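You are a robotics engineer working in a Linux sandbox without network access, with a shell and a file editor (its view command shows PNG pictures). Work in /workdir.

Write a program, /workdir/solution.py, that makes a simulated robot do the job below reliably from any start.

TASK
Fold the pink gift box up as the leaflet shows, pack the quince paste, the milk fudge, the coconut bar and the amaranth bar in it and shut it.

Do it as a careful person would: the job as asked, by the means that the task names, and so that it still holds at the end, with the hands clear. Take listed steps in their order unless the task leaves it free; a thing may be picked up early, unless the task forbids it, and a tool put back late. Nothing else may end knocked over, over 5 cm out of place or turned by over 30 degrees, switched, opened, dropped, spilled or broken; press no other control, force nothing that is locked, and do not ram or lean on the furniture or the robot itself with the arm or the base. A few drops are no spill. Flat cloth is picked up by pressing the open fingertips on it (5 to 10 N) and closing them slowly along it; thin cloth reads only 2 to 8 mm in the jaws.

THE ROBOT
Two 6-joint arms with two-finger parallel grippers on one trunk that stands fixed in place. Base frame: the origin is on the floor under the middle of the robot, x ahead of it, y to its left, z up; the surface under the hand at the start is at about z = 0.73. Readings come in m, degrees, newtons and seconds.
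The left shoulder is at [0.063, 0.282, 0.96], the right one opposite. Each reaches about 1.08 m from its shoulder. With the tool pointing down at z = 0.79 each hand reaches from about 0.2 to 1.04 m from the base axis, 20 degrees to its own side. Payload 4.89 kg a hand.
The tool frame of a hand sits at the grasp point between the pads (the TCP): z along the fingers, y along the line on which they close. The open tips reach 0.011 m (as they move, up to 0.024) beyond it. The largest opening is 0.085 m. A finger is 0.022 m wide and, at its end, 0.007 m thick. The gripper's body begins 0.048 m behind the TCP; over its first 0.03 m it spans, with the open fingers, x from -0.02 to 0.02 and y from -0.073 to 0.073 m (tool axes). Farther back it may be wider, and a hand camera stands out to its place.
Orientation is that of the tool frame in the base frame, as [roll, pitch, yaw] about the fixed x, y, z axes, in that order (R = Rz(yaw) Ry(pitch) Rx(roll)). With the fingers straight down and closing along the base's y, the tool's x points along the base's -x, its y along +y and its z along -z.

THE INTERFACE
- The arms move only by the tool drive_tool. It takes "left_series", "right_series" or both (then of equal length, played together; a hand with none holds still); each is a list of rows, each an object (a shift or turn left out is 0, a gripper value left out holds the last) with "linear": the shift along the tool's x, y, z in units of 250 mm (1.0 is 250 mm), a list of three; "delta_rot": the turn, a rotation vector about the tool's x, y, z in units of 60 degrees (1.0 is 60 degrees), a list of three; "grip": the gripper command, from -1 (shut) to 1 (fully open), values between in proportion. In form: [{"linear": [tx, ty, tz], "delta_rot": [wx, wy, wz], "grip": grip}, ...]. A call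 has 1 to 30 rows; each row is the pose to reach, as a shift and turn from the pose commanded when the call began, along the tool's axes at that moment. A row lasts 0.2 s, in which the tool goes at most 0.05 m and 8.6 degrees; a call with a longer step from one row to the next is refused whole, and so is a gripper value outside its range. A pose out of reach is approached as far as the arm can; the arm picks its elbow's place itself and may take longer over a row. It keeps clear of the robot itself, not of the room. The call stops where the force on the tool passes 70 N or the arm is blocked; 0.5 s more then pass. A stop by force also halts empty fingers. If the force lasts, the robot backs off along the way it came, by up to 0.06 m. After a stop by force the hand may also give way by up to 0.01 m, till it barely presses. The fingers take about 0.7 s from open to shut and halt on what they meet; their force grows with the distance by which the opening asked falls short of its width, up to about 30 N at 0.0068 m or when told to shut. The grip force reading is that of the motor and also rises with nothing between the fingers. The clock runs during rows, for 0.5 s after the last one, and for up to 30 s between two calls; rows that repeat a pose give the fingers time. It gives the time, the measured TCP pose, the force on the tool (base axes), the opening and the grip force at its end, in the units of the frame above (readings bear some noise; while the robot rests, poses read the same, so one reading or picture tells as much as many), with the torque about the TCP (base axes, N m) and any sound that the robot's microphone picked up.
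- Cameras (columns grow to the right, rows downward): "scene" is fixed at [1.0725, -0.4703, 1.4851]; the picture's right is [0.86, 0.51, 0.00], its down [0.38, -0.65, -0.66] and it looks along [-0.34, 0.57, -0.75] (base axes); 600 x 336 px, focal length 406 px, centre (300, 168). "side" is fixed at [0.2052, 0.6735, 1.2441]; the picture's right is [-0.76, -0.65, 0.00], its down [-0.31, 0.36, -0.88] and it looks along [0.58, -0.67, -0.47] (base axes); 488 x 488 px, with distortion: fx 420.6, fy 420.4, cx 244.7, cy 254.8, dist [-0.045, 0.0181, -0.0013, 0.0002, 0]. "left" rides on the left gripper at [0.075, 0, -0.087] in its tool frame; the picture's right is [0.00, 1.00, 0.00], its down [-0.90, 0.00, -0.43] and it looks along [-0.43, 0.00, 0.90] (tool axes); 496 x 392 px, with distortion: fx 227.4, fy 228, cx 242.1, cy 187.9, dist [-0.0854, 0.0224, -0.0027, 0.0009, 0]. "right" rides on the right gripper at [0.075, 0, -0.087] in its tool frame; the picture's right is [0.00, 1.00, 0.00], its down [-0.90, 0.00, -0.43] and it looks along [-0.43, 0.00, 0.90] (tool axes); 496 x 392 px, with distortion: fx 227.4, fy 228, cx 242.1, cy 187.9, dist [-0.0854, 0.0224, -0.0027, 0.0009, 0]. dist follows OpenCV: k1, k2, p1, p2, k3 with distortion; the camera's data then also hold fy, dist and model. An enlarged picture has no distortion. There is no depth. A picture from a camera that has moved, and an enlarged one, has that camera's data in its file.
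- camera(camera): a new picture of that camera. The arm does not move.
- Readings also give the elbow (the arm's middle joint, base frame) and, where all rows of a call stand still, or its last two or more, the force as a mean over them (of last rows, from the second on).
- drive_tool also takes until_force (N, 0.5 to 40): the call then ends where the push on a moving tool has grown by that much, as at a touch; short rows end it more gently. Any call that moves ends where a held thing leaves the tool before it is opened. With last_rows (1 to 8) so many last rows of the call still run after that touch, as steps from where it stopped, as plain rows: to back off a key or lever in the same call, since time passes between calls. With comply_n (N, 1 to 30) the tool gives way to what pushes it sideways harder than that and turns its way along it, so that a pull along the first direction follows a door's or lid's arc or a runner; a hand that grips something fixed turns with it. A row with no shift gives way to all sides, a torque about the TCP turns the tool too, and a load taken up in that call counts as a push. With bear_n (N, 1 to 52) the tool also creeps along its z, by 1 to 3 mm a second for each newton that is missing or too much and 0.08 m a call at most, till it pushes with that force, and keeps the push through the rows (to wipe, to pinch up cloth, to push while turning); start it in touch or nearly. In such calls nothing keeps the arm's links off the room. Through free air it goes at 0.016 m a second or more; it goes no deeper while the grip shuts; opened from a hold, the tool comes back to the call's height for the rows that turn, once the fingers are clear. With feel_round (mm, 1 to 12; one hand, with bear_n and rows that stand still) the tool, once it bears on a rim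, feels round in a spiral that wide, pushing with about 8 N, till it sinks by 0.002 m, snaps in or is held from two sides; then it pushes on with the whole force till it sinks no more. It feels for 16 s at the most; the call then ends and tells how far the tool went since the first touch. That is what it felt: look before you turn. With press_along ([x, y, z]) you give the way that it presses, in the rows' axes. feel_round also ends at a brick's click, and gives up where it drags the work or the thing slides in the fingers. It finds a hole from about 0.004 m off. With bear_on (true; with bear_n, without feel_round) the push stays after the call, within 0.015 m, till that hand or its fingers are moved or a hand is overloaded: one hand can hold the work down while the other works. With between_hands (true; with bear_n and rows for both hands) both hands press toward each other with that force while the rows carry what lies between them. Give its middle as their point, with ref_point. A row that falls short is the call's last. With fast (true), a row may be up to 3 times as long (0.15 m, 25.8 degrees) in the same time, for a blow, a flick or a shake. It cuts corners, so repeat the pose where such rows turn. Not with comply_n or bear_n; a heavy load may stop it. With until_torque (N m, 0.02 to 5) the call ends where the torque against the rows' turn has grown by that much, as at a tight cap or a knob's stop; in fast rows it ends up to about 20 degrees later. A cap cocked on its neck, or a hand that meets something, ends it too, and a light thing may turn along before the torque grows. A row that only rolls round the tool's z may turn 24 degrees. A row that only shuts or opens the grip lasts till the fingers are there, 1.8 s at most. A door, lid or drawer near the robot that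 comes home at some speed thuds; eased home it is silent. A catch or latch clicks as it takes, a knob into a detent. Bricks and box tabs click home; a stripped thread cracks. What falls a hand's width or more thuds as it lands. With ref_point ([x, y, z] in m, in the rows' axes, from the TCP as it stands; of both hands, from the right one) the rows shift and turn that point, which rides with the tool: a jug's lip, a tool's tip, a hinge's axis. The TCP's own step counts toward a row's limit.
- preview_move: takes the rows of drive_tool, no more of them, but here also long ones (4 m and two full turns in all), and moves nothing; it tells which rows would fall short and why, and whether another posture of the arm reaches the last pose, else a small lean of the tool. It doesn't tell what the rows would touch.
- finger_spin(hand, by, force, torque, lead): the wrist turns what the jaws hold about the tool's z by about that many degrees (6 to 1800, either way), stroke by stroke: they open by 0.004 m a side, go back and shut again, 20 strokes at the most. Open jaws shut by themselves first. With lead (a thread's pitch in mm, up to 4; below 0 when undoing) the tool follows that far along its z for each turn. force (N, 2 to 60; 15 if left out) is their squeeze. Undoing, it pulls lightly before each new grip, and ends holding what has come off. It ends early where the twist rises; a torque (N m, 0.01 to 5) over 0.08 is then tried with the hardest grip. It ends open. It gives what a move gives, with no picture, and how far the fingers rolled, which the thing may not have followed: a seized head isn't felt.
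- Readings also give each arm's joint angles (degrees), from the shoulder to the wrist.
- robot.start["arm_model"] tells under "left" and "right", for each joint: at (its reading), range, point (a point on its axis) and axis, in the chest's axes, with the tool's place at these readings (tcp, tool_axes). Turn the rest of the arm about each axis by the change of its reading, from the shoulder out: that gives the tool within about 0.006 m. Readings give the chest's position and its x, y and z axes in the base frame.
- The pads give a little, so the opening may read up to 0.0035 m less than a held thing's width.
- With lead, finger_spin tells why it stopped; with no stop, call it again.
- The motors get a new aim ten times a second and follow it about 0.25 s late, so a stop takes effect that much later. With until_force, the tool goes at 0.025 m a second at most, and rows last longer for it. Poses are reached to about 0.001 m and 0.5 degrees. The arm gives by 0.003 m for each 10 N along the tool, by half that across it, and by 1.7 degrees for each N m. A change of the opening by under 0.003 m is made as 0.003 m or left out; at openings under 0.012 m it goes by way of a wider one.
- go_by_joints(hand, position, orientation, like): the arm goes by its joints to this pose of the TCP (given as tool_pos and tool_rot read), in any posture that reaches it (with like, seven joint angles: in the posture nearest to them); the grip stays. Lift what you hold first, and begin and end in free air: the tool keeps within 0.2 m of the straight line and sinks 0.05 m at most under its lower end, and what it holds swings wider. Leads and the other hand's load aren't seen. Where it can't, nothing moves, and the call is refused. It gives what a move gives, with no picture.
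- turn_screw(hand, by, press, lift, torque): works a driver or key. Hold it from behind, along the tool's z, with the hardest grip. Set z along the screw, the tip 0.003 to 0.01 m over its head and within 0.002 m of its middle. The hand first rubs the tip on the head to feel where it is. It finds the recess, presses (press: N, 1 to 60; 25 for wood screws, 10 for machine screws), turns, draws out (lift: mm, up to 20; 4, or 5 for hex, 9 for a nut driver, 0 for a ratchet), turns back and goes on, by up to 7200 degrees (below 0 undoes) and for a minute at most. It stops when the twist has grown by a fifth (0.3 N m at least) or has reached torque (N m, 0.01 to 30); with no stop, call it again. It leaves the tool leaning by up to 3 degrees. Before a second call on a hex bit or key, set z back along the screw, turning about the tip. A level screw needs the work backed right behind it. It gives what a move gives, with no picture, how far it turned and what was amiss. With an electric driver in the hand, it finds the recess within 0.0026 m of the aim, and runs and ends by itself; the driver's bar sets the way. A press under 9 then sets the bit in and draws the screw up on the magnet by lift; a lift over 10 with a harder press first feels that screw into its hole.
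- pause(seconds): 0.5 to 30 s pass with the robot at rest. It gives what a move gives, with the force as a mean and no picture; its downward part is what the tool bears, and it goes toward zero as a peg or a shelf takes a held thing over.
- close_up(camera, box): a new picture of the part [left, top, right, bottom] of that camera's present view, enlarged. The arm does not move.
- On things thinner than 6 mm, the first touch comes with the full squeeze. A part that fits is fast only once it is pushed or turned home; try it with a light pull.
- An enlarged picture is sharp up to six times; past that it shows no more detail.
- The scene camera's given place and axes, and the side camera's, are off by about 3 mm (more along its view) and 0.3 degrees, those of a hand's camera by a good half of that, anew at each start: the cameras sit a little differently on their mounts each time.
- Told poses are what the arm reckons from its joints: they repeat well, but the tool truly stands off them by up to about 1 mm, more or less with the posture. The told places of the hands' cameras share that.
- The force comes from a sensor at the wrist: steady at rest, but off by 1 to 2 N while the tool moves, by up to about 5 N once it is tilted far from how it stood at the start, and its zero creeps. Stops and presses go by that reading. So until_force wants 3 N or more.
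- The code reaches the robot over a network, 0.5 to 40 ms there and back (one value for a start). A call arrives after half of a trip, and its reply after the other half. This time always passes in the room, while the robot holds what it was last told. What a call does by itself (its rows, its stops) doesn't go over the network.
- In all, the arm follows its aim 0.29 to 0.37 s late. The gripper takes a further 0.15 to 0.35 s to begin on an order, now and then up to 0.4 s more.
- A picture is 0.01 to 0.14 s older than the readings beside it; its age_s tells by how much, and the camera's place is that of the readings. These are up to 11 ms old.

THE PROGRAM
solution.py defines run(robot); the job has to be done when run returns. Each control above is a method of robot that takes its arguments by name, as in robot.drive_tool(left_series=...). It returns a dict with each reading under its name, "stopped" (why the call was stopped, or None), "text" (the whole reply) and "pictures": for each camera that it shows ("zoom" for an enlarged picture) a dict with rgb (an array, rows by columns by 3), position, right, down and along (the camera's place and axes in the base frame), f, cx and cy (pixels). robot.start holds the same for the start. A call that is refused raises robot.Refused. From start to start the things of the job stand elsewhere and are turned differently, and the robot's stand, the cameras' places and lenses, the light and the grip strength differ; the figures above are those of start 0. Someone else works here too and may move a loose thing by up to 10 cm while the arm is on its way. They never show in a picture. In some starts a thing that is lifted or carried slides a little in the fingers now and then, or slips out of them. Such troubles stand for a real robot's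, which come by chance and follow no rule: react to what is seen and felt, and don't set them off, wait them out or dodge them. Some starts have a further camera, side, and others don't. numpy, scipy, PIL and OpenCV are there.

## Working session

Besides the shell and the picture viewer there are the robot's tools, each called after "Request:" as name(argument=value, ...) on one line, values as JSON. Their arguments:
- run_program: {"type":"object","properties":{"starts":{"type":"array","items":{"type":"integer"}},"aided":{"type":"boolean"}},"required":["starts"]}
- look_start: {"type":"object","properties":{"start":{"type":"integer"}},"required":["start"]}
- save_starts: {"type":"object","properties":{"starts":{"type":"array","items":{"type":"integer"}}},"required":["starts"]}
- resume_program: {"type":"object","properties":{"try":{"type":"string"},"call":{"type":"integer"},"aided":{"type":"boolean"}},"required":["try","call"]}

Start 0 reads:
time: 0.0
left_tool_pos: [0.6831, 0.3011, 0.962]
left_tool_rot: [180.0, 0.0, -180.0]
left_ft_force: [0.1, -0.3, -0.1]
left_ft_torque: [0.05, 0.01, 0.01]
left_gripper_width: 0.0851
left_grip_force: 0.0
left_joint angles: [-1.4, 21.8, 0.0, 90.8, 112.6, 90.0, -1.4]
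left_elbow: [0.218, 0.4171, 1.355]
right_tool_pos: [0.6427, -0.2498, 1.0582]
right_tool_rot: [-180.0, 0.0, -180.0]
right_ft_force: [-0.4, -0.1, 0.2]
right_ft_torque: [0.01, -0.05, 0.0]
right_gripper_width: 0.0851
right_grip_force: 0.0
right_joint angles: [3.5, 14.5, 0.0, 86.0, 100.5, 90.0, 3.6]
right_elbow: [0.1659, -0.4061, 1.371]
chest position: [-0.0, 0.0001, 0.9599]
chest axes: [[1.0, -0.0002, 0.0], [0.0002, 1.0, 0.0], [0.0, 0.0, 1.0]]
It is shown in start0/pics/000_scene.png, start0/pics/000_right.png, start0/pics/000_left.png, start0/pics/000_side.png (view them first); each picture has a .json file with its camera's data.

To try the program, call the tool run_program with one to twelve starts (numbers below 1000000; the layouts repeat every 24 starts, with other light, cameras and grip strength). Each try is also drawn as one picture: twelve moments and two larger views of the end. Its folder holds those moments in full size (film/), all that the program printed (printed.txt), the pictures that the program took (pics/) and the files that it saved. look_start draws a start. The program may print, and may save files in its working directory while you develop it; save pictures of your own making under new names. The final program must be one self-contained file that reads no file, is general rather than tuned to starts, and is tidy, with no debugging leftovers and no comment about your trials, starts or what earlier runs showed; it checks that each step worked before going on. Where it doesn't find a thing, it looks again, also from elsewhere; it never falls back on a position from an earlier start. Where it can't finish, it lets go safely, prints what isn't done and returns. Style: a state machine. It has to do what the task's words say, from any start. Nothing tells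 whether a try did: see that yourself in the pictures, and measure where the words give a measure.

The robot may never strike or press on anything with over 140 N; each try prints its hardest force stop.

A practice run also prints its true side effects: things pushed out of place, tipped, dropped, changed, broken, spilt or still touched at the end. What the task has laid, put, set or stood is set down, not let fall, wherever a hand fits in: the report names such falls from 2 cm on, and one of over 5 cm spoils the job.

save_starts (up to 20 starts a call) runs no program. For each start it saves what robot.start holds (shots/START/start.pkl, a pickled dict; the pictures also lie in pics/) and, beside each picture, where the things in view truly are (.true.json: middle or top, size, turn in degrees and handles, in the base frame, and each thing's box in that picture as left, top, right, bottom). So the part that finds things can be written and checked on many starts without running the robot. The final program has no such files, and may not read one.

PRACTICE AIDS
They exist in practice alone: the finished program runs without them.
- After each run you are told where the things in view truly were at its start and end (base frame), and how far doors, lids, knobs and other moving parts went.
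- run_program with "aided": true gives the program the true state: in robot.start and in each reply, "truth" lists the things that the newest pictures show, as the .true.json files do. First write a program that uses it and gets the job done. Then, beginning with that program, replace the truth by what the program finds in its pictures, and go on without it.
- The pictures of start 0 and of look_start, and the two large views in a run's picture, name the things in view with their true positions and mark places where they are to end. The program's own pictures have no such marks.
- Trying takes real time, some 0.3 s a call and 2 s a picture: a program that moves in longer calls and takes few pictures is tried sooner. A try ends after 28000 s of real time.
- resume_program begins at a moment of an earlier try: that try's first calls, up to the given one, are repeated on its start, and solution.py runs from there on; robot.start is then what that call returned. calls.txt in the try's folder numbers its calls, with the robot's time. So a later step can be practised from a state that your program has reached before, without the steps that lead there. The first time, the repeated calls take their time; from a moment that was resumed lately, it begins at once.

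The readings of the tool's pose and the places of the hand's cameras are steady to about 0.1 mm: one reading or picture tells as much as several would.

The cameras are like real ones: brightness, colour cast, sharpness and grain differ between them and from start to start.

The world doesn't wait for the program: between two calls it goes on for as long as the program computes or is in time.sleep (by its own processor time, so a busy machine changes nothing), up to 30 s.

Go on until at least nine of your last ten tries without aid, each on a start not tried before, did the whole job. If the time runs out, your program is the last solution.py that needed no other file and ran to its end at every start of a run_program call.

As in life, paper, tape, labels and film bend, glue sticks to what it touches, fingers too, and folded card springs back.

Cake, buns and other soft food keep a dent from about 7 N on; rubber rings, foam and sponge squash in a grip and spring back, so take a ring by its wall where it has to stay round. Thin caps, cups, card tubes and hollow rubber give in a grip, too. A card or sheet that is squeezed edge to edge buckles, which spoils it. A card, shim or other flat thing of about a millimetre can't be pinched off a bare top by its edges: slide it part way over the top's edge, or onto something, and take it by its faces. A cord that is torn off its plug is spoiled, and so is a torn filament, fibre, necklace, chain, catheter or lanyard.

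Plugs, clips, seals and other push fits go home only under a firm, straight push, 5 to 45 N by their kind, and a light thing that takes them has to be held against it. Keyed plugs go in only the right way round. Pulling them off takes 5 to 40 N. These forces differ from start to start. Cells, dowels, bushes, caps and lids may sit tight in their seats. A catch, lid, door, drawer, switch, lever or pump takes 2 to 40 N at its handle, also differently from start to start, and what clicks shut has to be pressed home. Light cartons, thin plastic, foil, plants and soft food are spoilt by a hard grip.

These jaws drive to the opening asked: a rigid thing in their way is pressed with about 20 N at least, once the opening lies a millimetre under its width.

```bash
cd /workdir; ls -laR . | head -60; nproc; free -g; python3 -c "import sys; print(sys.version)"; pip list 2>/dev/null | head -80
```

```text
.:
total 16
drwxr-xr-x  4 agent agent 4096 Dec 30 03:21 .
drwxr-xr-x 22 root  root  4096 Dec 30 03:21 ..
drwxr-xr-x  2 agent agent 4096 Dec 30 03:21 pics
drwxr-xr-x  3 agent agent 4096 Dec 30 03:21 start0

./pics:
total 8
drwxr-xr-x 2 agent agent 4096 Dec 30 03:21 .
drwxr-xr-x 4 agent agent 4096 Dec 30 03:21 ..

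./start0:
total 12
drwxr-xr-x 3 agent agent 4096 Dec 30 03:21 .
drwxr-xr-x 4 agent agent 4096 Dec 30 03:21 ..
drwxr-xr-x 2 agent agent 4096 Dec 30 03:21 pics

./start0/pics:
total 1244
drwxr-xr-x 2 agent agent   4096 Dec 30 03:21 .
drwxr-xr-x 3 agent agent   4096 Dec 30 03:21 ..
-rw-r--r-- 1 agent agent    276 Jan  1  1970 000_left.json
-rw-r--r-- 1 agent agent 238279 Jan  1  1970 000_left.png
-rw-r--r-- 1 agent agent    273 Jan  1  1970 000_right.json
-rw-r--r-- 1 agent agent 309061 Jan  1  1970 000_right.png
-rw-r--r-- 1 agent agent    198 Jan  1  1970 000_scene.json
-rw-r--r-- 1 agent agent 290202 Jan  1  1970 000_scene.png
-rw-r--r-- 1 agent agent    277 Jan  1  1970 000_side.json
-rw-r--r-- 1 agent agent 404183 Jan  1  1970 000_side.png
2
               total        used        free      shared  buff/cache   available
Mem:               3           0           3           0           0           3
Swap:              0           0           0
3.13.15 (main, Aug  5 2026, 12:25:43) [GCC 15.3.0]
```

View /workdir/start0/pics/000_scene.png

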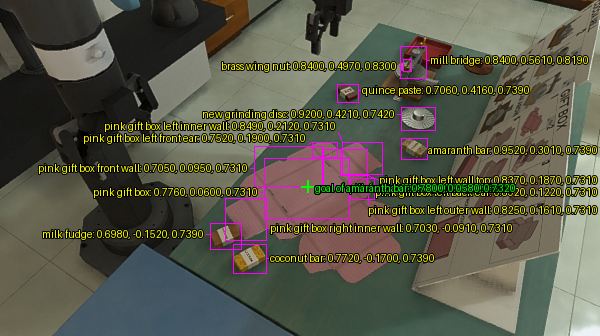

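View /workdir/start0/pics/000_right.png

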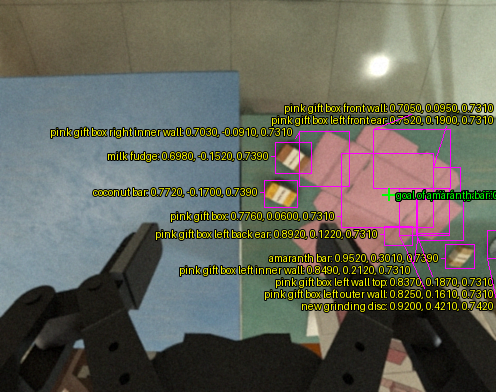

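View /workdir/start0/pics/000_left.png

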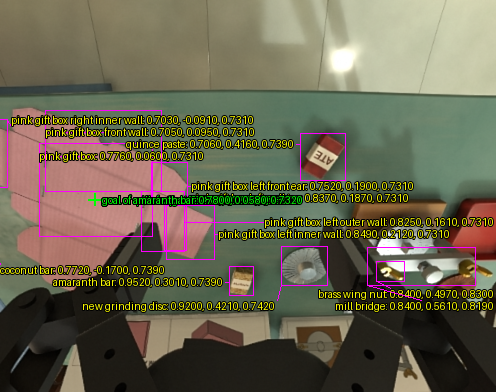

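View /workdir/start0/pics/000_side.png

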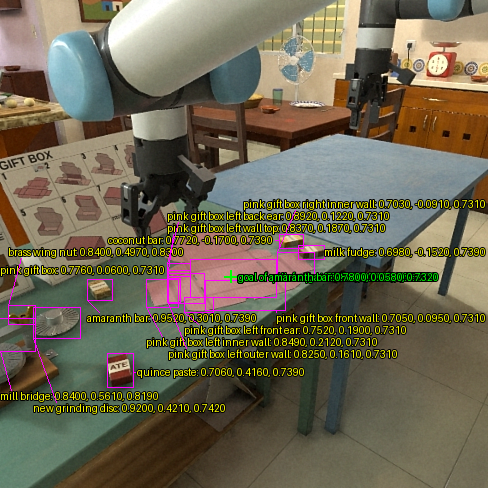

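Request:
save_starts(starts=[0,1,2,3,4,5,6,7,8,9,10,11,12,13,14,15,16,17,18,19])

```text
shots/0: start.pkl, pics/000_scene.true.json, pics/000_right.true.json, pics/000_left.true.json, pics/000_side.true.json
shots/1: start.pkl, pics/000_scene.true.json, pics/000_right.true.json, pics/000_left.true.json, pics/000_side.true.json
shots/2: start.pkl, pics/000_scene.true.json, pics/000_right.true.json, pics/000_left.true.json, pics/000_side.true.json
shots/3: start.pkl, pics/000_scene.true.json, pics/000_right.true.json, pics/000_left.true.json, pics/000_side.true.json
shots/4: start.pkl, pics/000_scene.true.json, pics/000_right.true.json, pics/000_left.true.json, pics/000_side.true.json
shots/5: start.pkl, pics/000_scene.true.json, pics/000_right.true.json, pics/000_left.true.json, pics/000_side.true.json
shots/6: start.pkl, pics/000_scene.true.json, pics/000_right.true.json, pics/000_left.true.json, pics/000_side.true.json
shots/7: start.pkl, pics/000_scene.true.json, pics/000_right.true.json, pics/000_left.true.json, pics/000_side.true.json
shots/8: start.pkl, pics/000_scene.true.json, pics/000_right.true.json, pics/000_left.true.json, pics/000_side.true.json
shots/9: start.pkl, pics/000_scene.true.json, pics/000_right.true.json, pics/000_left.true.json, pics/000_side.true.json
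shots/10: start.pkl, pics/000_scene.true.json, pics/000_right.true.json, pics/000_left.true.json, pics/000_side.true.json
shots/11: start.pkl, pics/000_scene.true.json, pics/000_right.true.json, pics/000_left.true.json, pics/000_side.true.json
shots/12: start.pkl, pics/000_scene.true.json, pics/000_right.true.json, pics/000_left.true.json, pics/000_side.true.json
shots/13: start.pkl, pics/000_scene.true.json, pics/000_right.true.json, pics/000_left.true.json, pics/000_side.true.json
shots/14: start.pkl, pics/000_scene.true.json, pics/000_right.true.json, pics/000_left.true.json, pics/000_side.true.json
shots/15: start.pkl, pics/000_scene.true.json, pics/000_right.true.json, pics/000_left.true.json, pics/000_side.true.json
shots/16: start.pkl, pics/000_scene.true.json, pics/000_right.true.json, pics/000_left.true.json, pics/000_side.true.json
shots/17: start.pkl, pics/000_scene.true.json, pics/000_right.true.json, pics/000_left.true.json, pics/000_side.true.json
shots/18: start.pkl, pics/000_scene.true.json, pics/000_right.true.json, pics/000_left.true.json, pics/000_side.true.json
shots/19: start.pkl, pics/000_scene.true.json, pics/000_right.true.json, pics/000_left.true.json, pics/000_side.true.json
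```

```bash
cd /workdir; cat start0/pics/*.json; python3 -c "
import numpy, scipy, cv2, PIL
print(numpy.__version__, scipy.__version__, cv2.__version__, PIL.__version__)
"; python3 -c "import matplotlib" ; python3 -c "import mujoco"; which gcc g++ cc
```

```text
{"position": [0.6081, 0.3012, 1.0492], "right": [0.0018, 1.0, -0.0011], "down": [0.9032, -0.0012, 0.4292], "along": [0.4292, -0.0018, -0.9032], "f": 227.4, "cx": 242.1, "cy": 187.9, "fy": 228.0, "dist": [-0.0854, 0.0224, -0.0027, 0.0009, 0], "model": "radial", "age_s": 0.016}{"position": [0.5673, -0.2499, 1.1455], "right": [0.0013, 1.0, -0.001], "down": [0.9033, -0.0007, 0.429], "along": [0.429, -0.0015, -0.9033], "f": 227.4, "cx": 242.1, "cy": 187.9, "fy": 228.0, "dist": [-0.0854, 0.0224, -0.0027, 0.0009, 0], "model": "radial", "age_s": 0.05}{"position": [1.0725, -0.4703, 1.4851], "right": [0.8614, 0.5079, 0.0], "down": [0.3812, -0.6465, -0.6608], "along": [-0.3356, 0.5692, -0.7506], "f": 406.4, "cx": 300.0, "cy": 168.0, "age_s": 0.105}{"position": [0.2052, 0.6735, 1.2441], "right": [-0.7569, -0.6535, 0.0], "down": [-0.3102, 0.3593, -0.8802], "along": [0.5752, -0.6662, -0.4746], "f": 420.6, "cx": 244.7, "cy": 254.8, "fy": 420.4, "dist": [-0.045, 0.0181, -0.0013, 0.0002, 0], "model": "radial", "age_s": 0.077}2.3.5 1.16.1 4.12.0 12.3.0Traceback (most recent call last):
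  File "<string>", line 1, in <module>
    import matplotlib
ModuleNotFoundError: No module named 'matplotlib'
which: no gcc in (/usr/local/sbin:/usr/local/bin:/usr/sbin:/usr/bin:/sbin:/bin)
which: no g++ in (/usr/local/sbin:/usr/local/bin:/usr/sbin:/usr/bin:/sbin:/bin)
which: no cc in (/usr/local/sbin:/usr/local/bin:/usr/sbin:/usr/bin:/sbin:/bin)
```

Request:
save_starts(starts=[20,21,22,23])

```text
shots/20: start.pkl, pics/000_scene.true.json, pics/000_right.true.json, pics/000_left.true.json, pics/000_side.true.json
shots/21: start.pkl, pics/000_scene.true.json, pics/000_right.true.json, pics/000_left.true.json, pics/000_side.true.json
shots/22: start.pkl, pics/000_scene.true.json, pics/000_right.true.json, pics/000_left.true.json, pics/000_side.true.json
shots/23: start.pkl, pics/000_scene.true.json, pics/000_right.true.json, pics/000_left.true.json, pics/000_side.true.json
```

```bash
cd /workdir; ls shots/0 shots/0/pics; cat shots/0/pics/000_scene.true.json; echo; python3 -c "
import pickle
d=pickle.load(open('shots/0/start.pkl','rb'))
for k,v in d.items():
    if k=='pictures':
        for c,p in v.items(): print(c,{kk:(vv if kk!='rgb' else vv.shape) for kk,vv in p.items()})
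    else: print(k,':',v)
"
```

```text
shots/0:
pics
start.pkl

shots/0/pics:
000_left.json
000_left.png
000_left.true.json
000_right.json
000_right.png
000_right.true.json
000_scene.json
000_scene.png
000_scene.true.json
000_side.json
000_side.png
000_side.true.json
{"time_s": 0.0, "things": [{"name": "pink gift box", "centre": [0.776, 0.06, 0.731], "size": [0.171, 0.107, 0.002], "yaw": -116.0, "tilt": 0, "foot_top_z": [0.73, 0.732], "box": [264, 158, 349, 218]}, {"name": "quince paste", "centre": [0.706, 0.416, 0.739], "size": [0.058, 0.034, 0.017], "yaw": 152.0, "tilt": 0, "foot_top_z": [0.73, 0.747], "box": [337, 84, 358, 102]}, {"name": "pink gift box inside", "top": [0.78, 0.058, 0.732], "size": [0.132, 0.081], "yaw": -116.0}, {"name": "milk fudge", "centre": [0.698, -0.152, 0.739], "size": [0.058, 0.034, 0.017], "yaw": 58.0, "tilt": 0, "foot_top_z": [0.73, 0.747], "box": [210, 223, 241, 249]}, {"name": "coconut bar", "centre": [0.772, -0.17, 0.739], "size": [0.058, 0.034, 0.017], "yaw": -116.0, "tilt": 0, "foot_top_z": [0.73, 0.747], "box": [233, 244, 266, 273]}, {"name": "amaranth bar", "centre": [0.952, 0.301, 0.739], "size": [0.058, 0.034, 0.017], "yaw": -13.0, "tilt": 0, "foot_top_z": [0.73, 0.747], "box": [401, 138, 427, 159]}, {"name": "pink gift box left front ear", "centre": [0.752, 0.19, 0.731], "handles": [[0.764, 0.205, 0.731]], "moves": "turns", "axis": [0.9, -0.43, 0.0], "pivot": [0.74, 0.17, 0.731], "now": -0.0, "shut_open": [90.0, 0.0], "box": [312, 142, 337, 157]}, {"name": "brass wing nut", "centre": [0.84, 0.497, 0.83], "size": [0.042, 0.018, 0.023], "yaw": -90.0, "tilt": 0, "foot_top_z": [0.819, 0.842], "box": [403, 59, 411, 71]}, {"name": "pink gift box left inner wall", "centre": [0.849, 0.212, 0.731], "handles": [[0.857, 0.228, 0.731]], "moves":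 "turns", "axis": [0.9, -0.43, 0.0], "pivot": [0.838, 0.189, 0.731], "now": 0.0, "shut_open": [90.0, 0.0], "box": [342, 142, 382, 174]}, {"name": "pink gift box left wall top", "centre": [0.837, 0.187, 0.731], "moves": "turns", "axis": [0.9, -0.43, 0.0], "pivot": [0.836, 0.184, 0.731], "now": 0.0, "shut_open": [90.0, 0.0], "box": [340, 149, 367, 175]}, {"name": "pink gift box left outer wall", "centre": [0.825, 0.161, 0.731], "moves": "turns", "axis": [0.9, -0.43, 0.0], "pivot": [0.813, 0.137, 0.731], "now": 0.0, "shut_open": [90.0, 0.0], "box": [323, 149, 367, 185]}, {"name": "pink gift box front wall", "centre": [0.705, 0.095, 0.731], "moves": "turns", "axis": [0.43, 0.9, 0.0], "pivot": [0.728, 0.083, 0.731], "now": 0.0, "shut_open": [90.0, 0.0], "box": [254, 146, 322, 186]}, {"name": "mill bridge", "centre": [0.84, 0.561, 0.819], "size": [0.15, 0.024, 0.046], "yaw": -90.0, "tilt": 0, "foot_top_z": [0.796, 0.842], "box": [400, 46, 426, 78]}, {"name": "new grinding disc", "centre": [0.92, 0.421, 0.742], "size": [0.09, 0.09, 0.024], "yaw": -90.0, "tilt": 0, "foot_top_z": [0.73, 0.754], "box": [401, 107, 435, 130]}, {"name": "pink gift box left back ear", "centre": [0.892, 0.122, 0.731], "handles": [[0.897, 0.14, 0.731]], "moves": "turns", "axis": [0.9, -0.43, 0.0], "pivot": [0.884, 0.1, 0.731], "now": 0.0, "shut_open": [90.0, 0.0], "box": [350, 178, 374, 199]}, {"name": "pink gift box right inner wall", "centre": [0.703, -0.091, 0.731], "handles": [[0.695, -0.107, 0.731]], "moves": "turns", "axis": [-0.9, 0.43, 0.0], "pivot": [0.714, -0.068, 0.731], "now": -0.0, "shut_open": [90.0, 0.0], "box": [225, 198, 266, 240]}]}
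stopped : None
text : time: 0.0
left_tool_pos: [0.6831, 0.3011, 0.962]
left_tool_rot: [180.0, 0.0, -180.0]
left_ft_force: [0.1, -0.3, -0.1]
left_ft_torque: [0.05, 0.01, 0.01]
left_gripper_width: 0.0851
left_grip_force: 0.0
left_joint angles: [-1.4, 21.8, 0.0, 90.8, 112.6, 90.0, -1.4]
left_elbow: [0.218, 0.4171, 1.355]
right_tool_pos: [0.6427, -0.2498, 1.0582]
right_tool_rot: [-180.0, 0.0, -180.0]
right_ft_force: [-0.4, -0.1, 0.2]
right_ft_torque: [0.01, -0.05, 0.0]
right_gripper_width: 0.0851
right_grip_force: 0.0
right_joint angles: [3.5, 14.5, 0.0, 86.0, 100.5, 90.0, 3.6]
right_elbow: [0.1659, -0.4061, 1.371]
chest position: [-0.0, 0.0001, 0.9599]
chest axes: [[1.0, -0.0002, 0.0], [0.0002, 1.0, 0.0], [0.0, 0.0, 1.0]]
time : 0.0
left_tool_pos : [0.6831, 0.3011, 0.962]
left_tool_rot : [180.0, 0.0, -180.0]
left_ft_force : [0.1, -0.3, -0.1]
left_ft_torque : [0.05, 0.01, 0.01]
left_gripper_width : 0.0851
left_grip_force : 0.0
left_joint angles : [-1.4, 21.8, 0.0, 90.8, 112.6, 90.0, -1.4]
left_elbow : [0.218, 0.4171, 1.355]
right_tool_pos : [0.6427, -0.2498, 1.0582]
right_tool_rot : [-180.0, 0.0, -180.0]
right_ft_force : [-0.4, -0.1, 0.2]
right_ft_torque : [0.01, -0.05, 0.0]
right_gripper_width : 0.0851
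right_grip_force : 0.0
right_joint angles : [3.5, 14.5, 0.0, 86.0, 100.5, 90.0, 3.6]
right_elbow : [0.1659, -0.4061, 1.371]
chest position : [-0.0, 0.0001, 0.9599]
chest axes : [[1.0, -0.0002, 0.0], [0.0002, 1.0, 0.0], [0.0, 0.0, 1.0]]
scene {'position': array([ 1.0725, -0.4703,  1.4851]), 'right': array([0.8614, 0.5079, 0.    ]), 'down': array([ 0.3812, -0.6465, -0.6608]), 'along': array([-0.3356,  0.5692, -0.7506]), 'f': 406.4, 'cx': 300.0, 'cy': 168.0, 'age_s': 0.105, 'rgb': (336, 600, 3)}
right {'position': array([ 0.5673, -0.2499,  1.1455]), 'right': array([ 0.0013,  1.    , -0.001 ]), 'down': array([ 9.033e-01, -7.000e-04,  4.290e-01]), 'along': array([ 0.429 , -0.0015, -0.9033]), 'f': 227.4, 'cx': 242.1, 'cy': 187.9, 'fy': 228.0, 'dist': array([-0.0854,  0.0224, -0.0027,  0.0009,  0.    ]), 'model': 'radial', 'age_s': 0.05, 'rgb': (392, 496, 3)}
left {'position': array([0.6081, 0.3012, 1.0492]), 'right': array([ 0.0018,  1.    , -0.0011]), 'down': array([ 0.9032, -0.0012,  0.4292]), 'along': array([ 0.4292, -0.0018, -0.9032]), 'f': 227.4, 'cx': 242.1, 'cy': 187.9, 'fy': 228.0, 'dist': array([-0.0854,  0.0224, -0.0027,  0.0009,  0.    ]), 'model': 'radial', 'age_s': 0.016, 'rgb': (392, 496, 3)}
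side {'position': array([0.2052, 0.6735, 1.2441]), 'right': array([-0.7569, -0.6535,  0.    ]), 'down': array([-0.3102,  0.3593, -0.8802]), 'along': array([ 0.5752, -0.6662, -0.4746]), 'f': 420.6, 'cx': 244.7, 'cy': 254.8, 'fy': 420.4, 'dist': array([-0.045 ,  0.0181, -0.0013,  0.0002,  0.    ]), 'model': 'radial', 'age_s': 0.077, 'rgb': (488, 488, 3)}
arm_model : {'left': {'at': [-1.42, 21.8, 0.01, 90.78, 112.58, 89.99, -1.43], 'range': [[-170.0, 170.0], [-95.0, 112.0], [0.0, 0.0], [2.0, 164.0], [-66.0, 273.0], [-170.0, 170.0], [-175.0, 175.0]], 'point': [[0.06, 0.42, 0.0], [0.0634, 0.282, 0.0], [0.0634, 0.282, 0.0], [0.218, 0.4169, 0.3946], [0.5798, 0.4259, 0.2441], [0.583, 0.2989, 0.2441], [0.6829, 0.3013, 0.1441]], 'axis': [[0.0, 0.0, -1.0], [-0.0247, 0.9997, 0.0], [0.0, 0.0, 0.0], [-0.0247, 0.9997, 0.0], [0.0247, -0.9997, 0.0], [0.9997, 0.0247, 0.0], [0.0, 0.0002, 1.0]], 'slides': [False, False, False, False, False, False, False], 'tcp': [0.6829, 0.3013, 0.002], 'tool_axes': [[-1.0, 0.0002, 0.0], [0.0002, 1.0, -0.0002], [0.0, -0.0002, -1.0]]}, 'right': {'at': [3.55, 14.53, 0.0, 85.95, 100.46, 90.01, 3.55], 'range': [[-170.0, 170.0], [-95.0, 112.0], [0.0, 0.0], [2.0, 164.0], [-66.0, 273.0], [-170.0, 170.0], [-175.0, 175.0]], 'point': [[0.06, -0.42, 0.0], [0.0515, -0.2823, 0.0], [0.0515, -0.2823, 0.0], [0.166, -0.4064, 0.4114], [0.5507, -0.3826, 0.3401], [0.5429, -0.2558, 0.3401], [0.6426, -0.2497, 0.24]], 'axis': [[0.0, 0.0, 1.0], [-0.0619, 0.9981, 0.0], [0.0, 0.0, 0.0], [-0.0619, 0.9981, 0.0], [0.0619, -0.9981, 0.0], [-0.9981, -0.0619, 0.0005], [-0.0004, -0.0003, -1.0]], 'slides': [False, False, False, False, False, False, False], 'tcp': [0.6426, -0.2497, 0.098], 'tool_axes': [[-1.0, 0.0001, 0.0004], [0.0001, 1.0, -0.0003], [-0.0004, -0.0003, -1.0]]}}
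```

```bash
cd /workdir; python3 -c "
import json,glob,pickle
for s in range(24):
    T={}
    for f in glob.glob(f'shots/{s}/pics/*.true.json'):
        for t in json.load(open(f))['things']: T[t['name']]=t
    d=pickle.load(open(f'shots/{s}/start.pkl','rb'))
    print('==',s,list(d['pictures']),d['left_tool_pos'],d['right_tool_pos'],d['chest position'])
    for n,t in T.items():
        if n.startswith('pink gift box ') and 'inside' not in n: continue
        print('   ',n,t.get('centre',t.get('top')),t.get('size'),t.get('yaw'))
"
mkdir -p tmp; python3 -c "
from PIL import Image
for k in range(2):
    W=Image.new('RGB',(1800,336*4))
    for i in range(12):
        im=Image.open(f'shots/{k*12+i}/pics/000_scene.png')
        W.paste(im,((i%3)*600,(i//3)*336))
    W.save(f'tmp/scenes{k}.png')
"
```

```text
== 0 ['scene', 'right', 'left', 'side'] [0.6831, 0.3011, 0.962] [0.6427, -0.2498, 1.0582] [-0.0, 0.0001, 0.9599]
    pink gift box [0.776, 0.06, 0.731] [0.171, 0.107, 0.002] -116.0
    quince paste [0.706, 0.416, 0.739] [0.058, 0.034, 0.017] 152.0
    pink gift box inside [0.78, 0.058, 0.732] [0.132, 0.081] -116.0
    milk fudge [0.698, -0.152, 0.739] [0.058, 0.034, 0.017] 58.0
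    coconut bar [0.772, -0.17, 0.739] [0.058, 0.034, 0.017] -116.0
    amaranth bar [0.952, 0.301, 0.739] [0.058, 0.034, 0.017] -13.0
    brass wing nut [0.84, 0.497, 0.83] [0.042, 0.018, 0.023] -90.0
    mill bridge [0.84, 0.561, 0.819] [0.15, 0.024, 0.046] -90.0
    new grinding disc [0.92, 0.421, 0.742] [0.09, 0.09, 0.024] -90.0
== 1 ['scene', 'right', 'left', 'side'] [0.5571, 0.2946, 1.0286] [0.5352, -0.1683, 0.9985] [-0.0001, -0.0001, 0.9599]
    pink gift box [0.737, 0.099, 0.731] [0.171, 0.107, 0.002] -124.0
    quince paste [0.712, 0.44, 0.739] [0.058, 0.034, 0.017] 75.0
    pink gift box inside [0.74, 0.097, 0.732] [0.132, 0.081] -124.0
    milk fudge [0.975, -0.126, 0.739] [0.058, 0.034, 0.017] -92.0
    coconut bar [0.758, -0.179, 0.739] [0.058, 0.034, 0.017] -55.0
    amaranth bar [0.991, 0.227, 0.739] [0.058, 0.034, 0.017] 178.0
    brass wing nut [0.84, 0.497, 0.83] [0.042, 0.018, 0.023] -90.0
== 2 ['scene', 'right', 'left', 'side'] [0.4958, 0.262, 1.0585] [0.6094, -0.1098, 1.0126] [0.0001, -0.0001, 0.9601]
    pink gift box [0.726, 0.099, 0.731] [0.171, 0.107, 0.002] -85.0
    quince paste [0.64, 0.437, 0.739] [0.058, 0.034, 0.017] -162.0
    pink gift box inside [0.73, 0.1, 0.732] [0.132, 0.081] -85.0
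    milk fudge [0.842, -0.101, 0.739] [0.058, 0.034, 0.017] 135.0
    coconut bar [0.682, -0.167, 0.739] [0.058, 0.034, 0.017] -63.0
    amaranth bar [0.825, 0.292, 0.739] [0.058, 0.034, 0.017] -125.0
== 3 ['scene', 'right', 'left', 'side'] [0.6648, 0.355, 1.0629] [0.6718, -0.2732, 0.9668] [-0.0001, -0.0001, 0.9599]
    pink gift box [0.699, -0.019, 0.731] [0.171, 0.107, 0.002] -123.0
    quince paste [0.63, 0.257, 0.739] [0.058, 0.034, 0.017] -114.0
    pink gift box inside [0.702, -0.021, 0.732] [0.132, 0.081] -123.0
    milk fudge [0.847, -0.208, 0.741] [0.058, 0.034, 0.017] 121.0
    coconut bar [0.697, -0.297, 0.739] [0.058, 0.034, 0.017] -145.0
    amaranth bar [0.713, 0.277, 0.739] [0.058, 0.034, 0.017] -76.0
    brass wing nut [0.74, 0.525, 0.83] [0.042, 0.018, 0.023] -90.0
    mill bridge [0.74, 0.461, 0.819] [0.15, 0.024, 0.046] -90.0
== 4 ['scene', 'right', 'left', 'side'] [0.5932, 0.4053, 1.0018] [0.661, -0.2363, 1.0135] [0.0001, -0.0001, 0.9601]
    pink gift box [0.788, 0.139, 0.731] [0.171, 0.107, 0.002] -97.0
    quince paste [0.665, 0.399, 0.739] [0.058, 0.034, 0.017] -25.0
    pink gift box inside [0.792, 0.139, 0.732] [0.132, 0.081] -97.0
    milk fudge [0.954, -0.118, 0.739] [0.058, 0.034, 0.017] -83.0
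    coconut bar [0.779, -0.192, 0.739] [0.058, 0.034, 0.017] 164.0
    amaranth bar [0.951, 0.309, 0.739] [0.058, 0.034, 0.017] 177.0
    brass wing nut [0.84, 0.625, 0.83] [0.042, 0.018, 0.023] -90.0
    mill bridge [0.84, 0.561, 0.819] [0.15, 0.024, 0.046] -90.0
== 5 ['scene', 'right', 'left', 'side'] [0.5838, 0.1943, 1.0547] [0.6222, -0.2716, 1.0568] [-0.0001, -0.0, 0.96]
    pink gift box [0.775, -0.019, 0.731] [0.171, 0.107, 0.002] -19.0
    quince paste [0.715, 0.254, 0.739] [0.058, 0.034, 0.017] -161.0
    pink gift box inside [0.777, -0.015, 0.732] [0.132, 0.081] -19.0
    milk fudge [0.873, -0.306, 0.739] [0.058, 0.034, 0.017] -121.0
    coconut bar [0.775, -0.295, 0.739] [0.058, 0.034, 0.017] -9.0
    amaranth bar [0.665, 0.177, 0.739] [0.058, 0.034, 0.017] -53.0
    brass wing nut [0.84, 0.347, 0.83] [0.042, 0.018, 0.023] -90.0
    mill bridge [0.84, 0.411, 0.819] [0.15, 0.024, 0.046] -90.0
== 6 ['scene', 'right', 'left', 'side'] [0.5059, 0.241, 1.0677] [0.6034, -0.1857, 1.0431] [0.0, -0.0, 0.96]
    pink gift box [0.755, 0.004, 0.731] [0.171, 0.107, 0.002] -50.0
    quince paste [0.638, 0.294, 0.739] [0.058, 0.034, 0.017] 103.0
    pink gift box inside [0.759, 0.007, 0.732] [0.132, 0.081] -50.0
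    milk fudge [0.842, -0.253, 0.739] [0.058, 0.034, 0.017] -48.0
    coconut bar [0.652, -0.302, 0.739] [0.058, 0.034, 0.017] 71.0
    amaranth bar [0.723, 0.294, 0.739] [0.058, 0.034, 0.017] 87.0
    brass wing nut [0.79, 0.397, 0.83] [0.042, 0.018, 0.023] -90.0
== 7 ['scene', 'right', 'left', 'side'] [0.6009, 0.2479, 1.01] [0.5415, -0.242, 0.9817] [-0.0, -0.0001, 0.96]
    pink gift box [0.775, -0.052, 0.731] [0.171, 0.107, 0.002] -98.0
    quince paste [0.608, 0.176, 0.739] [0.058, 0.034, 0.017] 96.0
    pink gift box inside [0.779, -0.052, 0.732] [0.132, 0.081] -98.0
    milk fudge [0.85, -0.25, 0.739] [0.058, 0.034, 0.017] -138.0
    coconut bar [0.983, -0.207, 0.739] [0.058, 0.034, 0.017] 64.0
    amaranth bar [0.685, 0.267, 0.739] [0.058, 0.034, 0.017] 85.0
    brass wing nut [0.79, 0.397, 0.83] [0.042, 0.018, 0.023] -90.0
    mill bridge [0.79, 0.461, 0.819] [0.15, 0.024, 0.046] -90.0
== 8 ['scene', 'right', 'left', 'side'] [0.6756, 0.2611, 0.9762] [0.5872, -0.3034, 1.0327] [-0.0001, -0.0001, 0.9599]
    pink gift box [0.771, -0.033, 0.731] [0.171, 0.107, 0.002] -111.0
    quince paste [0.697, 0.208, 0.739] [0.058, 0.034, 0.017] 113.0
    pink gift box inside [0.775, -0.035, 0.732] [0.132, 0.081] -111.0
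    milk fudge [0.896, -0.246, 0.739] [0.058, 0.034, 0.017] -10.0
    coconut bar [0.75, -0.302, 0.739] [0.058, 0.034, 0.017] 3.0
    amaranth bar [1.004, 0.172, 0.739] [0.058, 0.034, 0.017] 73.0
    brass wing nut [0.84, 0.475, 0.83] [0.042, 0.018, 0.023] -90.0
    mill bridge [0.84, 0.411, 0.819] [0.15, 0.024, 0.046] -90.0
    new grinding disc [0.92, 0.271, 0.742] [0.09, 0.09, 0.024] -90.0
== 9 ['scene', 'right', 'left', 'side'] [0.6257, 0.2899, 1.0449] [0.5272, -0.1904, 0.9857] [-0.0, 0.0, 0.9599]
    pink gift box [0.826, -0.011, 0.731] [0.171, 0.107, 0.002] 96.0
    quince paste [0.624, 0.314, 0.739] [0.058, 0.034, 0.017] 10.0
    pink gift box inside [0.822, -0.012, 0.732] [0.132, 0.081] 96.0
    milk fudge [0.802, -0.267, 0.739] [0.058, 0.034, 0.017] 130.0
    coconut bar [0.626, -0.275, 0.739] [0.058, 0.034, 0.017] -68.0
    amaranth bar [0.679, 0.181, 0.739] [0.058, 0.034, 0.017] -30.0
    brass wing nut [0.74, 0.525, 0.83] [0.042, 0.018, 0.023] -90.0
    mill bridge [0.74, 0.461, 0.819] [0.15, 0.024, 0.046] -90.0
    new grinding disc [0.82, 0.321, 0.742] [0.09, 0.09, 0.024] -90.0
== 10 ['scene', 'right', 'left', 'side'] [0.5414, 0.1452, 0.9827] [0.5856, -0.3999, 1.0606] [0.0, 0.0, 0.96]
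    pink gift box [0.688, -0.105, 0.731] [0.171, 0.107, 0.002] -84.0
    quince paste [0.919, 0.088, 0.739] [0.058, 0.034, 0.017] 30.0
    pink gift box inside [0.692, -0.105, 0.732] [0.132, 0.081] -84.0
    milk fudge [0.74, -0.383, 0.739] [0.058, 0.034, 0.017] 2.0
    coconut bar [0.881, -0.323, 0.739] [0.058, 0.034, 0.017] 100.0
    amaranth bar [0.748, 0.147, 0.739] [0.058, 0.034, 0.017] -9.0
    brass wing nut [0.79, 0.297, 0.83] [0.042, 0.018, 0.023] -90.0
    mill bridge [0.79, 0.361, 0.819] [0.15, 0.024, 0.046] -90.0
== 11 ['scene', 'right', 'left', 'side'] [0.6512, 0.3339, 1.041] [0.5485, -0.1133, 1.066] [0.0, 0.0, 0.96]
    pink gift box [0.686, 0.089, 0.731] [0.171, 0.107, 0.002] -93.0
    quince paste [0.704, 0.414, 0.739] [0.058, 0.034, 0.017] 1.0
    pink gift box inside [0.69, 0.089, 0.732] [0.132, 0.081] -93.0
    milk fudge [0.861, -0.141, 0.739] [0.058, 0.034, 0.017] 87.0
    coconut bar [0.67, -0.191, 0.739] [0.058, 0.034, 0.017] 150.0
    amaranth bar [0.921, 0.273, 0.739] [0.058, 0.034, 0.017] 64.0
    brass wing nut [0.79, 0.497, 0.83] [0.042, 0.018, 0.023] -90.0
    mill bridge [0.79, 0.561, 0.819] [0.15, 0.024, 0.046] -90.0
== 12 ['scene', 'right', 'left', 'side'] [0.523, 0.2955, 0.9668] [0.5328, -0.1736, 1.0367] [0.0002, -0.0001, 0.9599]
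    pink gift box [0.721, 0.05, 0.731] [0.171, 0.107, 0.002] -53.0
    quince paste [0.822, 0.201, 0.741] [0.058, 0.034, 0.017] 76.0
    pink gift box inside [0.724, 0.053, 0.732] [0.132, 0.081] -53.0
    milk fudge [0.802, -0.273, 0.739] [0.058, 0.034, 0.017] -148.0
    coconut bar [0.641, -0.238, 0.739] [0.058, 0.034, 0.017] -169.0
    amaranth bar [0.659, 0.338, 0.739] [0.058, 0.034, 0.017] -87.0
    brass wing nut [0.79, 0.397, 0.83] [0.042, 0.018, 0.023] -90.0
    mill bridge [0.79, 0.461, 0.819] [0.15, 0.024, 0.046] -90.0
== 13 ['scene', 'right', 'left', 'side'] [0.6632, 0.3285, 1.0566] [0.5877, -0.3091, 1.0378] [-0.0, 0.0001, 0.9599]
    pink gift box [0.726, -0.032, 0.731] [0.171, 0.107, 0.002] -68.0
    quince paste [0.704, 0.214, 0.739] [0.058, 0.034, 0.017] 148.0
    pink gift box inside [0.73, -0.03, 0.732] [0.132, 0.081] -68.0
    milk fudge [0.743, -0.29, 0.739] [0.058, 0.034, 0.017] 158.0
    coconut bar [0.645, -0.258, 0.739] [0.058, 0.034, 0.017] 111.0
    amaranth bar [0.705, 0.318, 0.739] [0.058, 0.034, 0.017] 65.0
    brass wing nut [0.79, 0.525, 0.83] [0.042, 0.018, 0.023] -90.0
    mill bridge [0.79, 0.461, 0.819] [0.15, 0.024, 0.046] -90.0
    new grinding disc [0.87, 0.321, 0.742] [0.09, 0.09, 0.024] -90.0
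== 14 ['scene', 'right', 'left', 'side'] [0.6741, 0.3955, 0.9727] [0.5461, -0.128, 1.0072] [0.0001, -0.0001, 0.96]
    pink gift box [0.73, 0.071, 0.731] [0.171, 0.107, 0.002] -81.0
    quince paste [0.712, 0.351, 0.739] [0.058, 0.034, 0.017] -28.0
    pink gift box inside [0.734, 0.072, 0.732] [0.132, 0.081] -81.0
    milk fudge [0.935, -0.087, 0.739] [0.058, 0.034, 0.017] 82.0
    coconut bar [0.841, -0.162, 0.739] [0.058, 0.034, 0.017] -117.0
    amaranth bar [0.936, 0.256, 0.739] [0.058, 0.034, 0.017] -25.0
    brass wing nut [0.84, 0.625, 0.83] [0.042, 0.018, 0.023] -90.0
    mill bridge [0.84, 0.561, 0.819] [0.15, 0.024, 0.046] -90.0
    new grinding disc [0.92, 0.421, 0.742] [0.09, 0.09, 0.024] -90.0
== 15 ['scene', 'right', 'left', 'side'] [0.6143, 0.2227, 1.0491] [0.7036, -0.3497, 0.9976] [-0.0, -0.0002, 0.9601]
    pink gift box [0.798, -0.119, 0.731] [0.171, 0.107, 0.002] -105.0
    quince paste [0.783, 0.16, 0.739] [0.058, 0.034, 0.017] 129.0
    pink gift box inside [0.802, -0.121, 0.732] [0.132, 0.081] -105.0
    milk fudge [0.823, -0.366, 0.739] [0.058, 0.034, 0.017] 136.0
    coconut bar [0.961, -0.307, 0.74] [0.058, 0.034, 0.017] -51.0
    amaranth bar [0.955, 0.03, 0.739] [0.058, 0.034, 0.017] 84.0
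    brass wing nut [0.84, 0.425, 0.83] [0.042, 0.018, 0.023] -90.0
    mill bridge [0.84, 0.361, 0.819] [0.15, 0.024, 0.046] -90.0
== 16 ['scene', 'right', 'left', 'side'] [0.6482, 0.3791, 0.9796] [0.6572, -0.1507, 1.0099] [-0.0001, 0.0, 0.9601]
    pink gift box [0.741, 0.153, 0.731] [0.171, 0.107, 0.002] -109.0
    quince paste [0.693, 0.345, 0.739] [0.058, 0.034, 0.017] -51.0
    pink gift box inside [0.745, 0.152, 0.732] [0.132, 0.081] -109.0
    milk fudge [0.895, -0.101, 0.739] [0.058, 0.034, 0.017] -19.0
    coconut bar [0.794, -0.161, 0.739] [0.058, 0.034, 0.017] -106.0
    amaranth bar [0.949, 0.277, 0.739] [0.058, 0.034, 0.017] 85.0
    brass wing nut [0.84, 0.497, 0.83] [0.042, 0.018, 0.023] -90.0
    mill bridge [0.84, 0.561, 0.819] [0.15, 0.024, 0.046] -90.0
== 17 ['scene', 'right', 'left', 'side'] [0.6335, 0.2926, 0.9964] [0.5597, -0.2244, 1.0392] [-0.0002, -0.0001, 0.9599]
    pink gift box [0.683, 0.07, 0.731] [0.171, 0.107, 0.002] -73.0
    quince paste [0.619, 0.22, 0.741] [0.058, 0.034, 0.017] 143.0
    pink gift box inside [0.687, 0.071, 0.732] [0.132, 0.081] -73.0
    milk fudge [0.68, -0.213, 0.739] [0.058, 0.034, 0.017] 40.0
    coconut bar [0.88, -0.169, 0.739] [0.058, 0.034, 0.017] 116.0
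    amaranth bar [0.762, 0.316, 0.739] [0.058, 0.034, 0.017] -148.0
    brass wing nut [0.79, 0.447, 0.83] [0.042, 0.018, 0.023] -90.0
    mill bridge [0.79, 0.511, 0.819] [0.15, 0.024, 0.046] -90.0
    new grinding disc [0.87, 0.371, 0.742] [0.09, 0.09, 0.024] -90.0
== 18 ['scene', 'right', 'left', 'side'] [0.656, 0.21, 1.0025] [0.5286, -0.2878, 0.9716] [0.0001, -0.0001, 0.9599]
    pink gift box [0.732, -0.067, 0.731] [0.171, 0.107, 0.002] -70.0
    quince paste [0.734, 0.242, 0.739] [0.058, 0.034, 0.017] 145.0
    pink gift box inside [0.736, -0.065, 0.732] [0.132, 0.081] -70.0
    milk fudge [0.777, -0.282, 0.74] [0.058, 0.034, 0.017] -82.0
    coconut bar [0.928, -0.288, 0.739] [0.058, 0.034, 0.017] 93.0
    amaranth bar [0.947, 0.146, 0.739] [0.058, 0.034, 0.017] 27.0
    brass wing nut [0.79, 0.397, 0.83] [0.042, 0.018, 0.023] -90.0
    mill bridge [0.79, 0.461, 0.819] [0.15, 0.024, 0.046] -90.0
== 19 ['scene', 'right', 'left', 'side'] [0.619, 0.2165, 1.0337] [0.5692, -0.2557, 1.058] [-0.0001, -0.0, 0.9599]
    pink gift box [0.692, -0.088, 0.731] [0.171, 0.107, 0.002] -115.0
    quince paste [0.678, 0.199, 0.739] [0.058, 0.034, 0.017] -145.0
    pink gift box inside [0.695, -0.089, 0.732] [0.132, 0.081] -115.0
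    milk fudge [0.902, -0.272, 0.74] [0.058, 0.034, 0.017] 127.0
    coconut bar [0.821, -0.287, 0.74] [0.058, 0.034, 0.017] -166.0
    amaranth bar [0.818, 0.149, 0.739] [0.058, 0.034, 0.017] 157.0
    brass wing nut [0.79, 0.475, 0.83] [0.042, 0.018, 0.023] -90.0
    mill bridge [0.79, 0.411, 0.819] [0.15, 0.024, 0.046] -90.0
== 20 ['scene', 'right', 'left', 'side'] [0.6443, 0.2578, 0.9873] [0.5841, -0.27, 1.0038] [0.0001, -0.0, 0.96]
    pink gift box [0.687, -0.026, 0.731] [0.171, 0.107, 0.002] -67.0
    quince paste [0.69, 0.252, 0.739] [0.058, 0.034, 0.017] -162.0
    pink gift box inside [0.691, -0.024, 0.732] [0.132, 0.081] -67.0
    milk fudge [0.715, -0.289, 0.739] [0.058, 0.034, 0.017] 136.0
    coconut bar [0.803, -0.253, 0.739] [0.058, 0.034, 0.017] 172.0
    amaranth bar [0.84, 0.209, 0.739] [0.058, 0.034, 0.017] -30.0
    brass wing nut [0.79, 0.397, 0.83] [0.042, 0.018, 0.023] -90.0
    mill bridge [0.79, 0.461, 0.819] [0.15, 0.024, 0.046] -90.0
== 21 ['scene', 'right', 'left', 'side'] [0.548, 0.1149, 1.0257] [0.5968, -0.3618, 1.0468] [0.0, 0.0001, 0.9599]
    pink gift box [0.851, -0.148, 0.731] [0.171, 0.107, 0.002] 77.0
    quince paste [0.708, 0.133, 0.739] [0.058, 0.034, 0.017] 76.0
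    pink gift box inside [0.847, -0.147, 0.732] [0.132, 0.081] 77.0
    milk fudge [0.67, -0.357, 0.739] [0.058, 0.034, 0.017] -44.0
    coconut bar [0.903, -0.346, 0.739] [0.058, 0.034, 0.017] -6.0
    amaranth bar [0.659, 0.273, 0.739] [0.058, 0.034, 0.017] -148.0
    brass wing nut [0.79, 0.347, 0.83] [0.042, 0.018, 0.023] -90.0
== 22 ['scene', 'right', 'left', 'side'] [0.6158, 0.2073, 1.0439] [0.6648, -0.443, 1.0623] [-0.0, 0.0, 0.9601]
    pink gift box [0.771, -0.097, 0.731] [0.171, 0.107, 0.002] -99.0
    quince paste [0.939, 0.091, 0.739] [0.058, 0.034, 0.017] -11.0
    pink gift box inside [0.775, -0.098, 0.732] [0.132, 0.081] -99.0
    milk fudge [0.936, -0.335, 0.739] [0.058, 0.034, 0.017] -94.0
    coconut bar [0.845, -0.317, 0.739] [0.058, 0.034, 0.017] -23.0
    amaranth bar [0.752, 0.155, 0.739] [0.058, 0.034, 0.017] -65.0
    brass wing nut [0.84, 0.475, 0.83] [0.042, 0.018, 0.023] -90.0
    mill bridge [0.84, 0.411, 0.819] [0.15, 0.024, 0.046] -90.0
== 23 ['scene', 'right', 'left', 'side'] [0.5468, 0.1272, 0.9722] [0.6092, -0.304, 1.0397] [0.0002, -0.0, 0.9601]
    pink gift box [0.79, -0.079, 0.731] [0.171, 0.107, 0.002] -50.0
    quince paste [0.711, 0.154, 0.739] [0.058, 0.034, 0.017] 104.0
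    pink gift box inside [0.793, -0.076, 0.732] [0.132, 0.081] -50.0
    milk fudge [0.933, -0.307, 0.739] [0.058, 0.034, 0.017] 137.0
    coconut bar [0.852, -0.345, 0.739] [0.058, 0.034, 0.017] -117.0
    amaranth bar [0.91, 0.106, 0.741] [0.058, 0.034, 0.017] 7.0
    brass wing nut [0.79, 0.297, 0.83] [0.042, 0.018, 0.023] -90.0
    mill bridge [0.79, 0.361, 0.819] [0.15, 0.024, 0.046] -90.0
```

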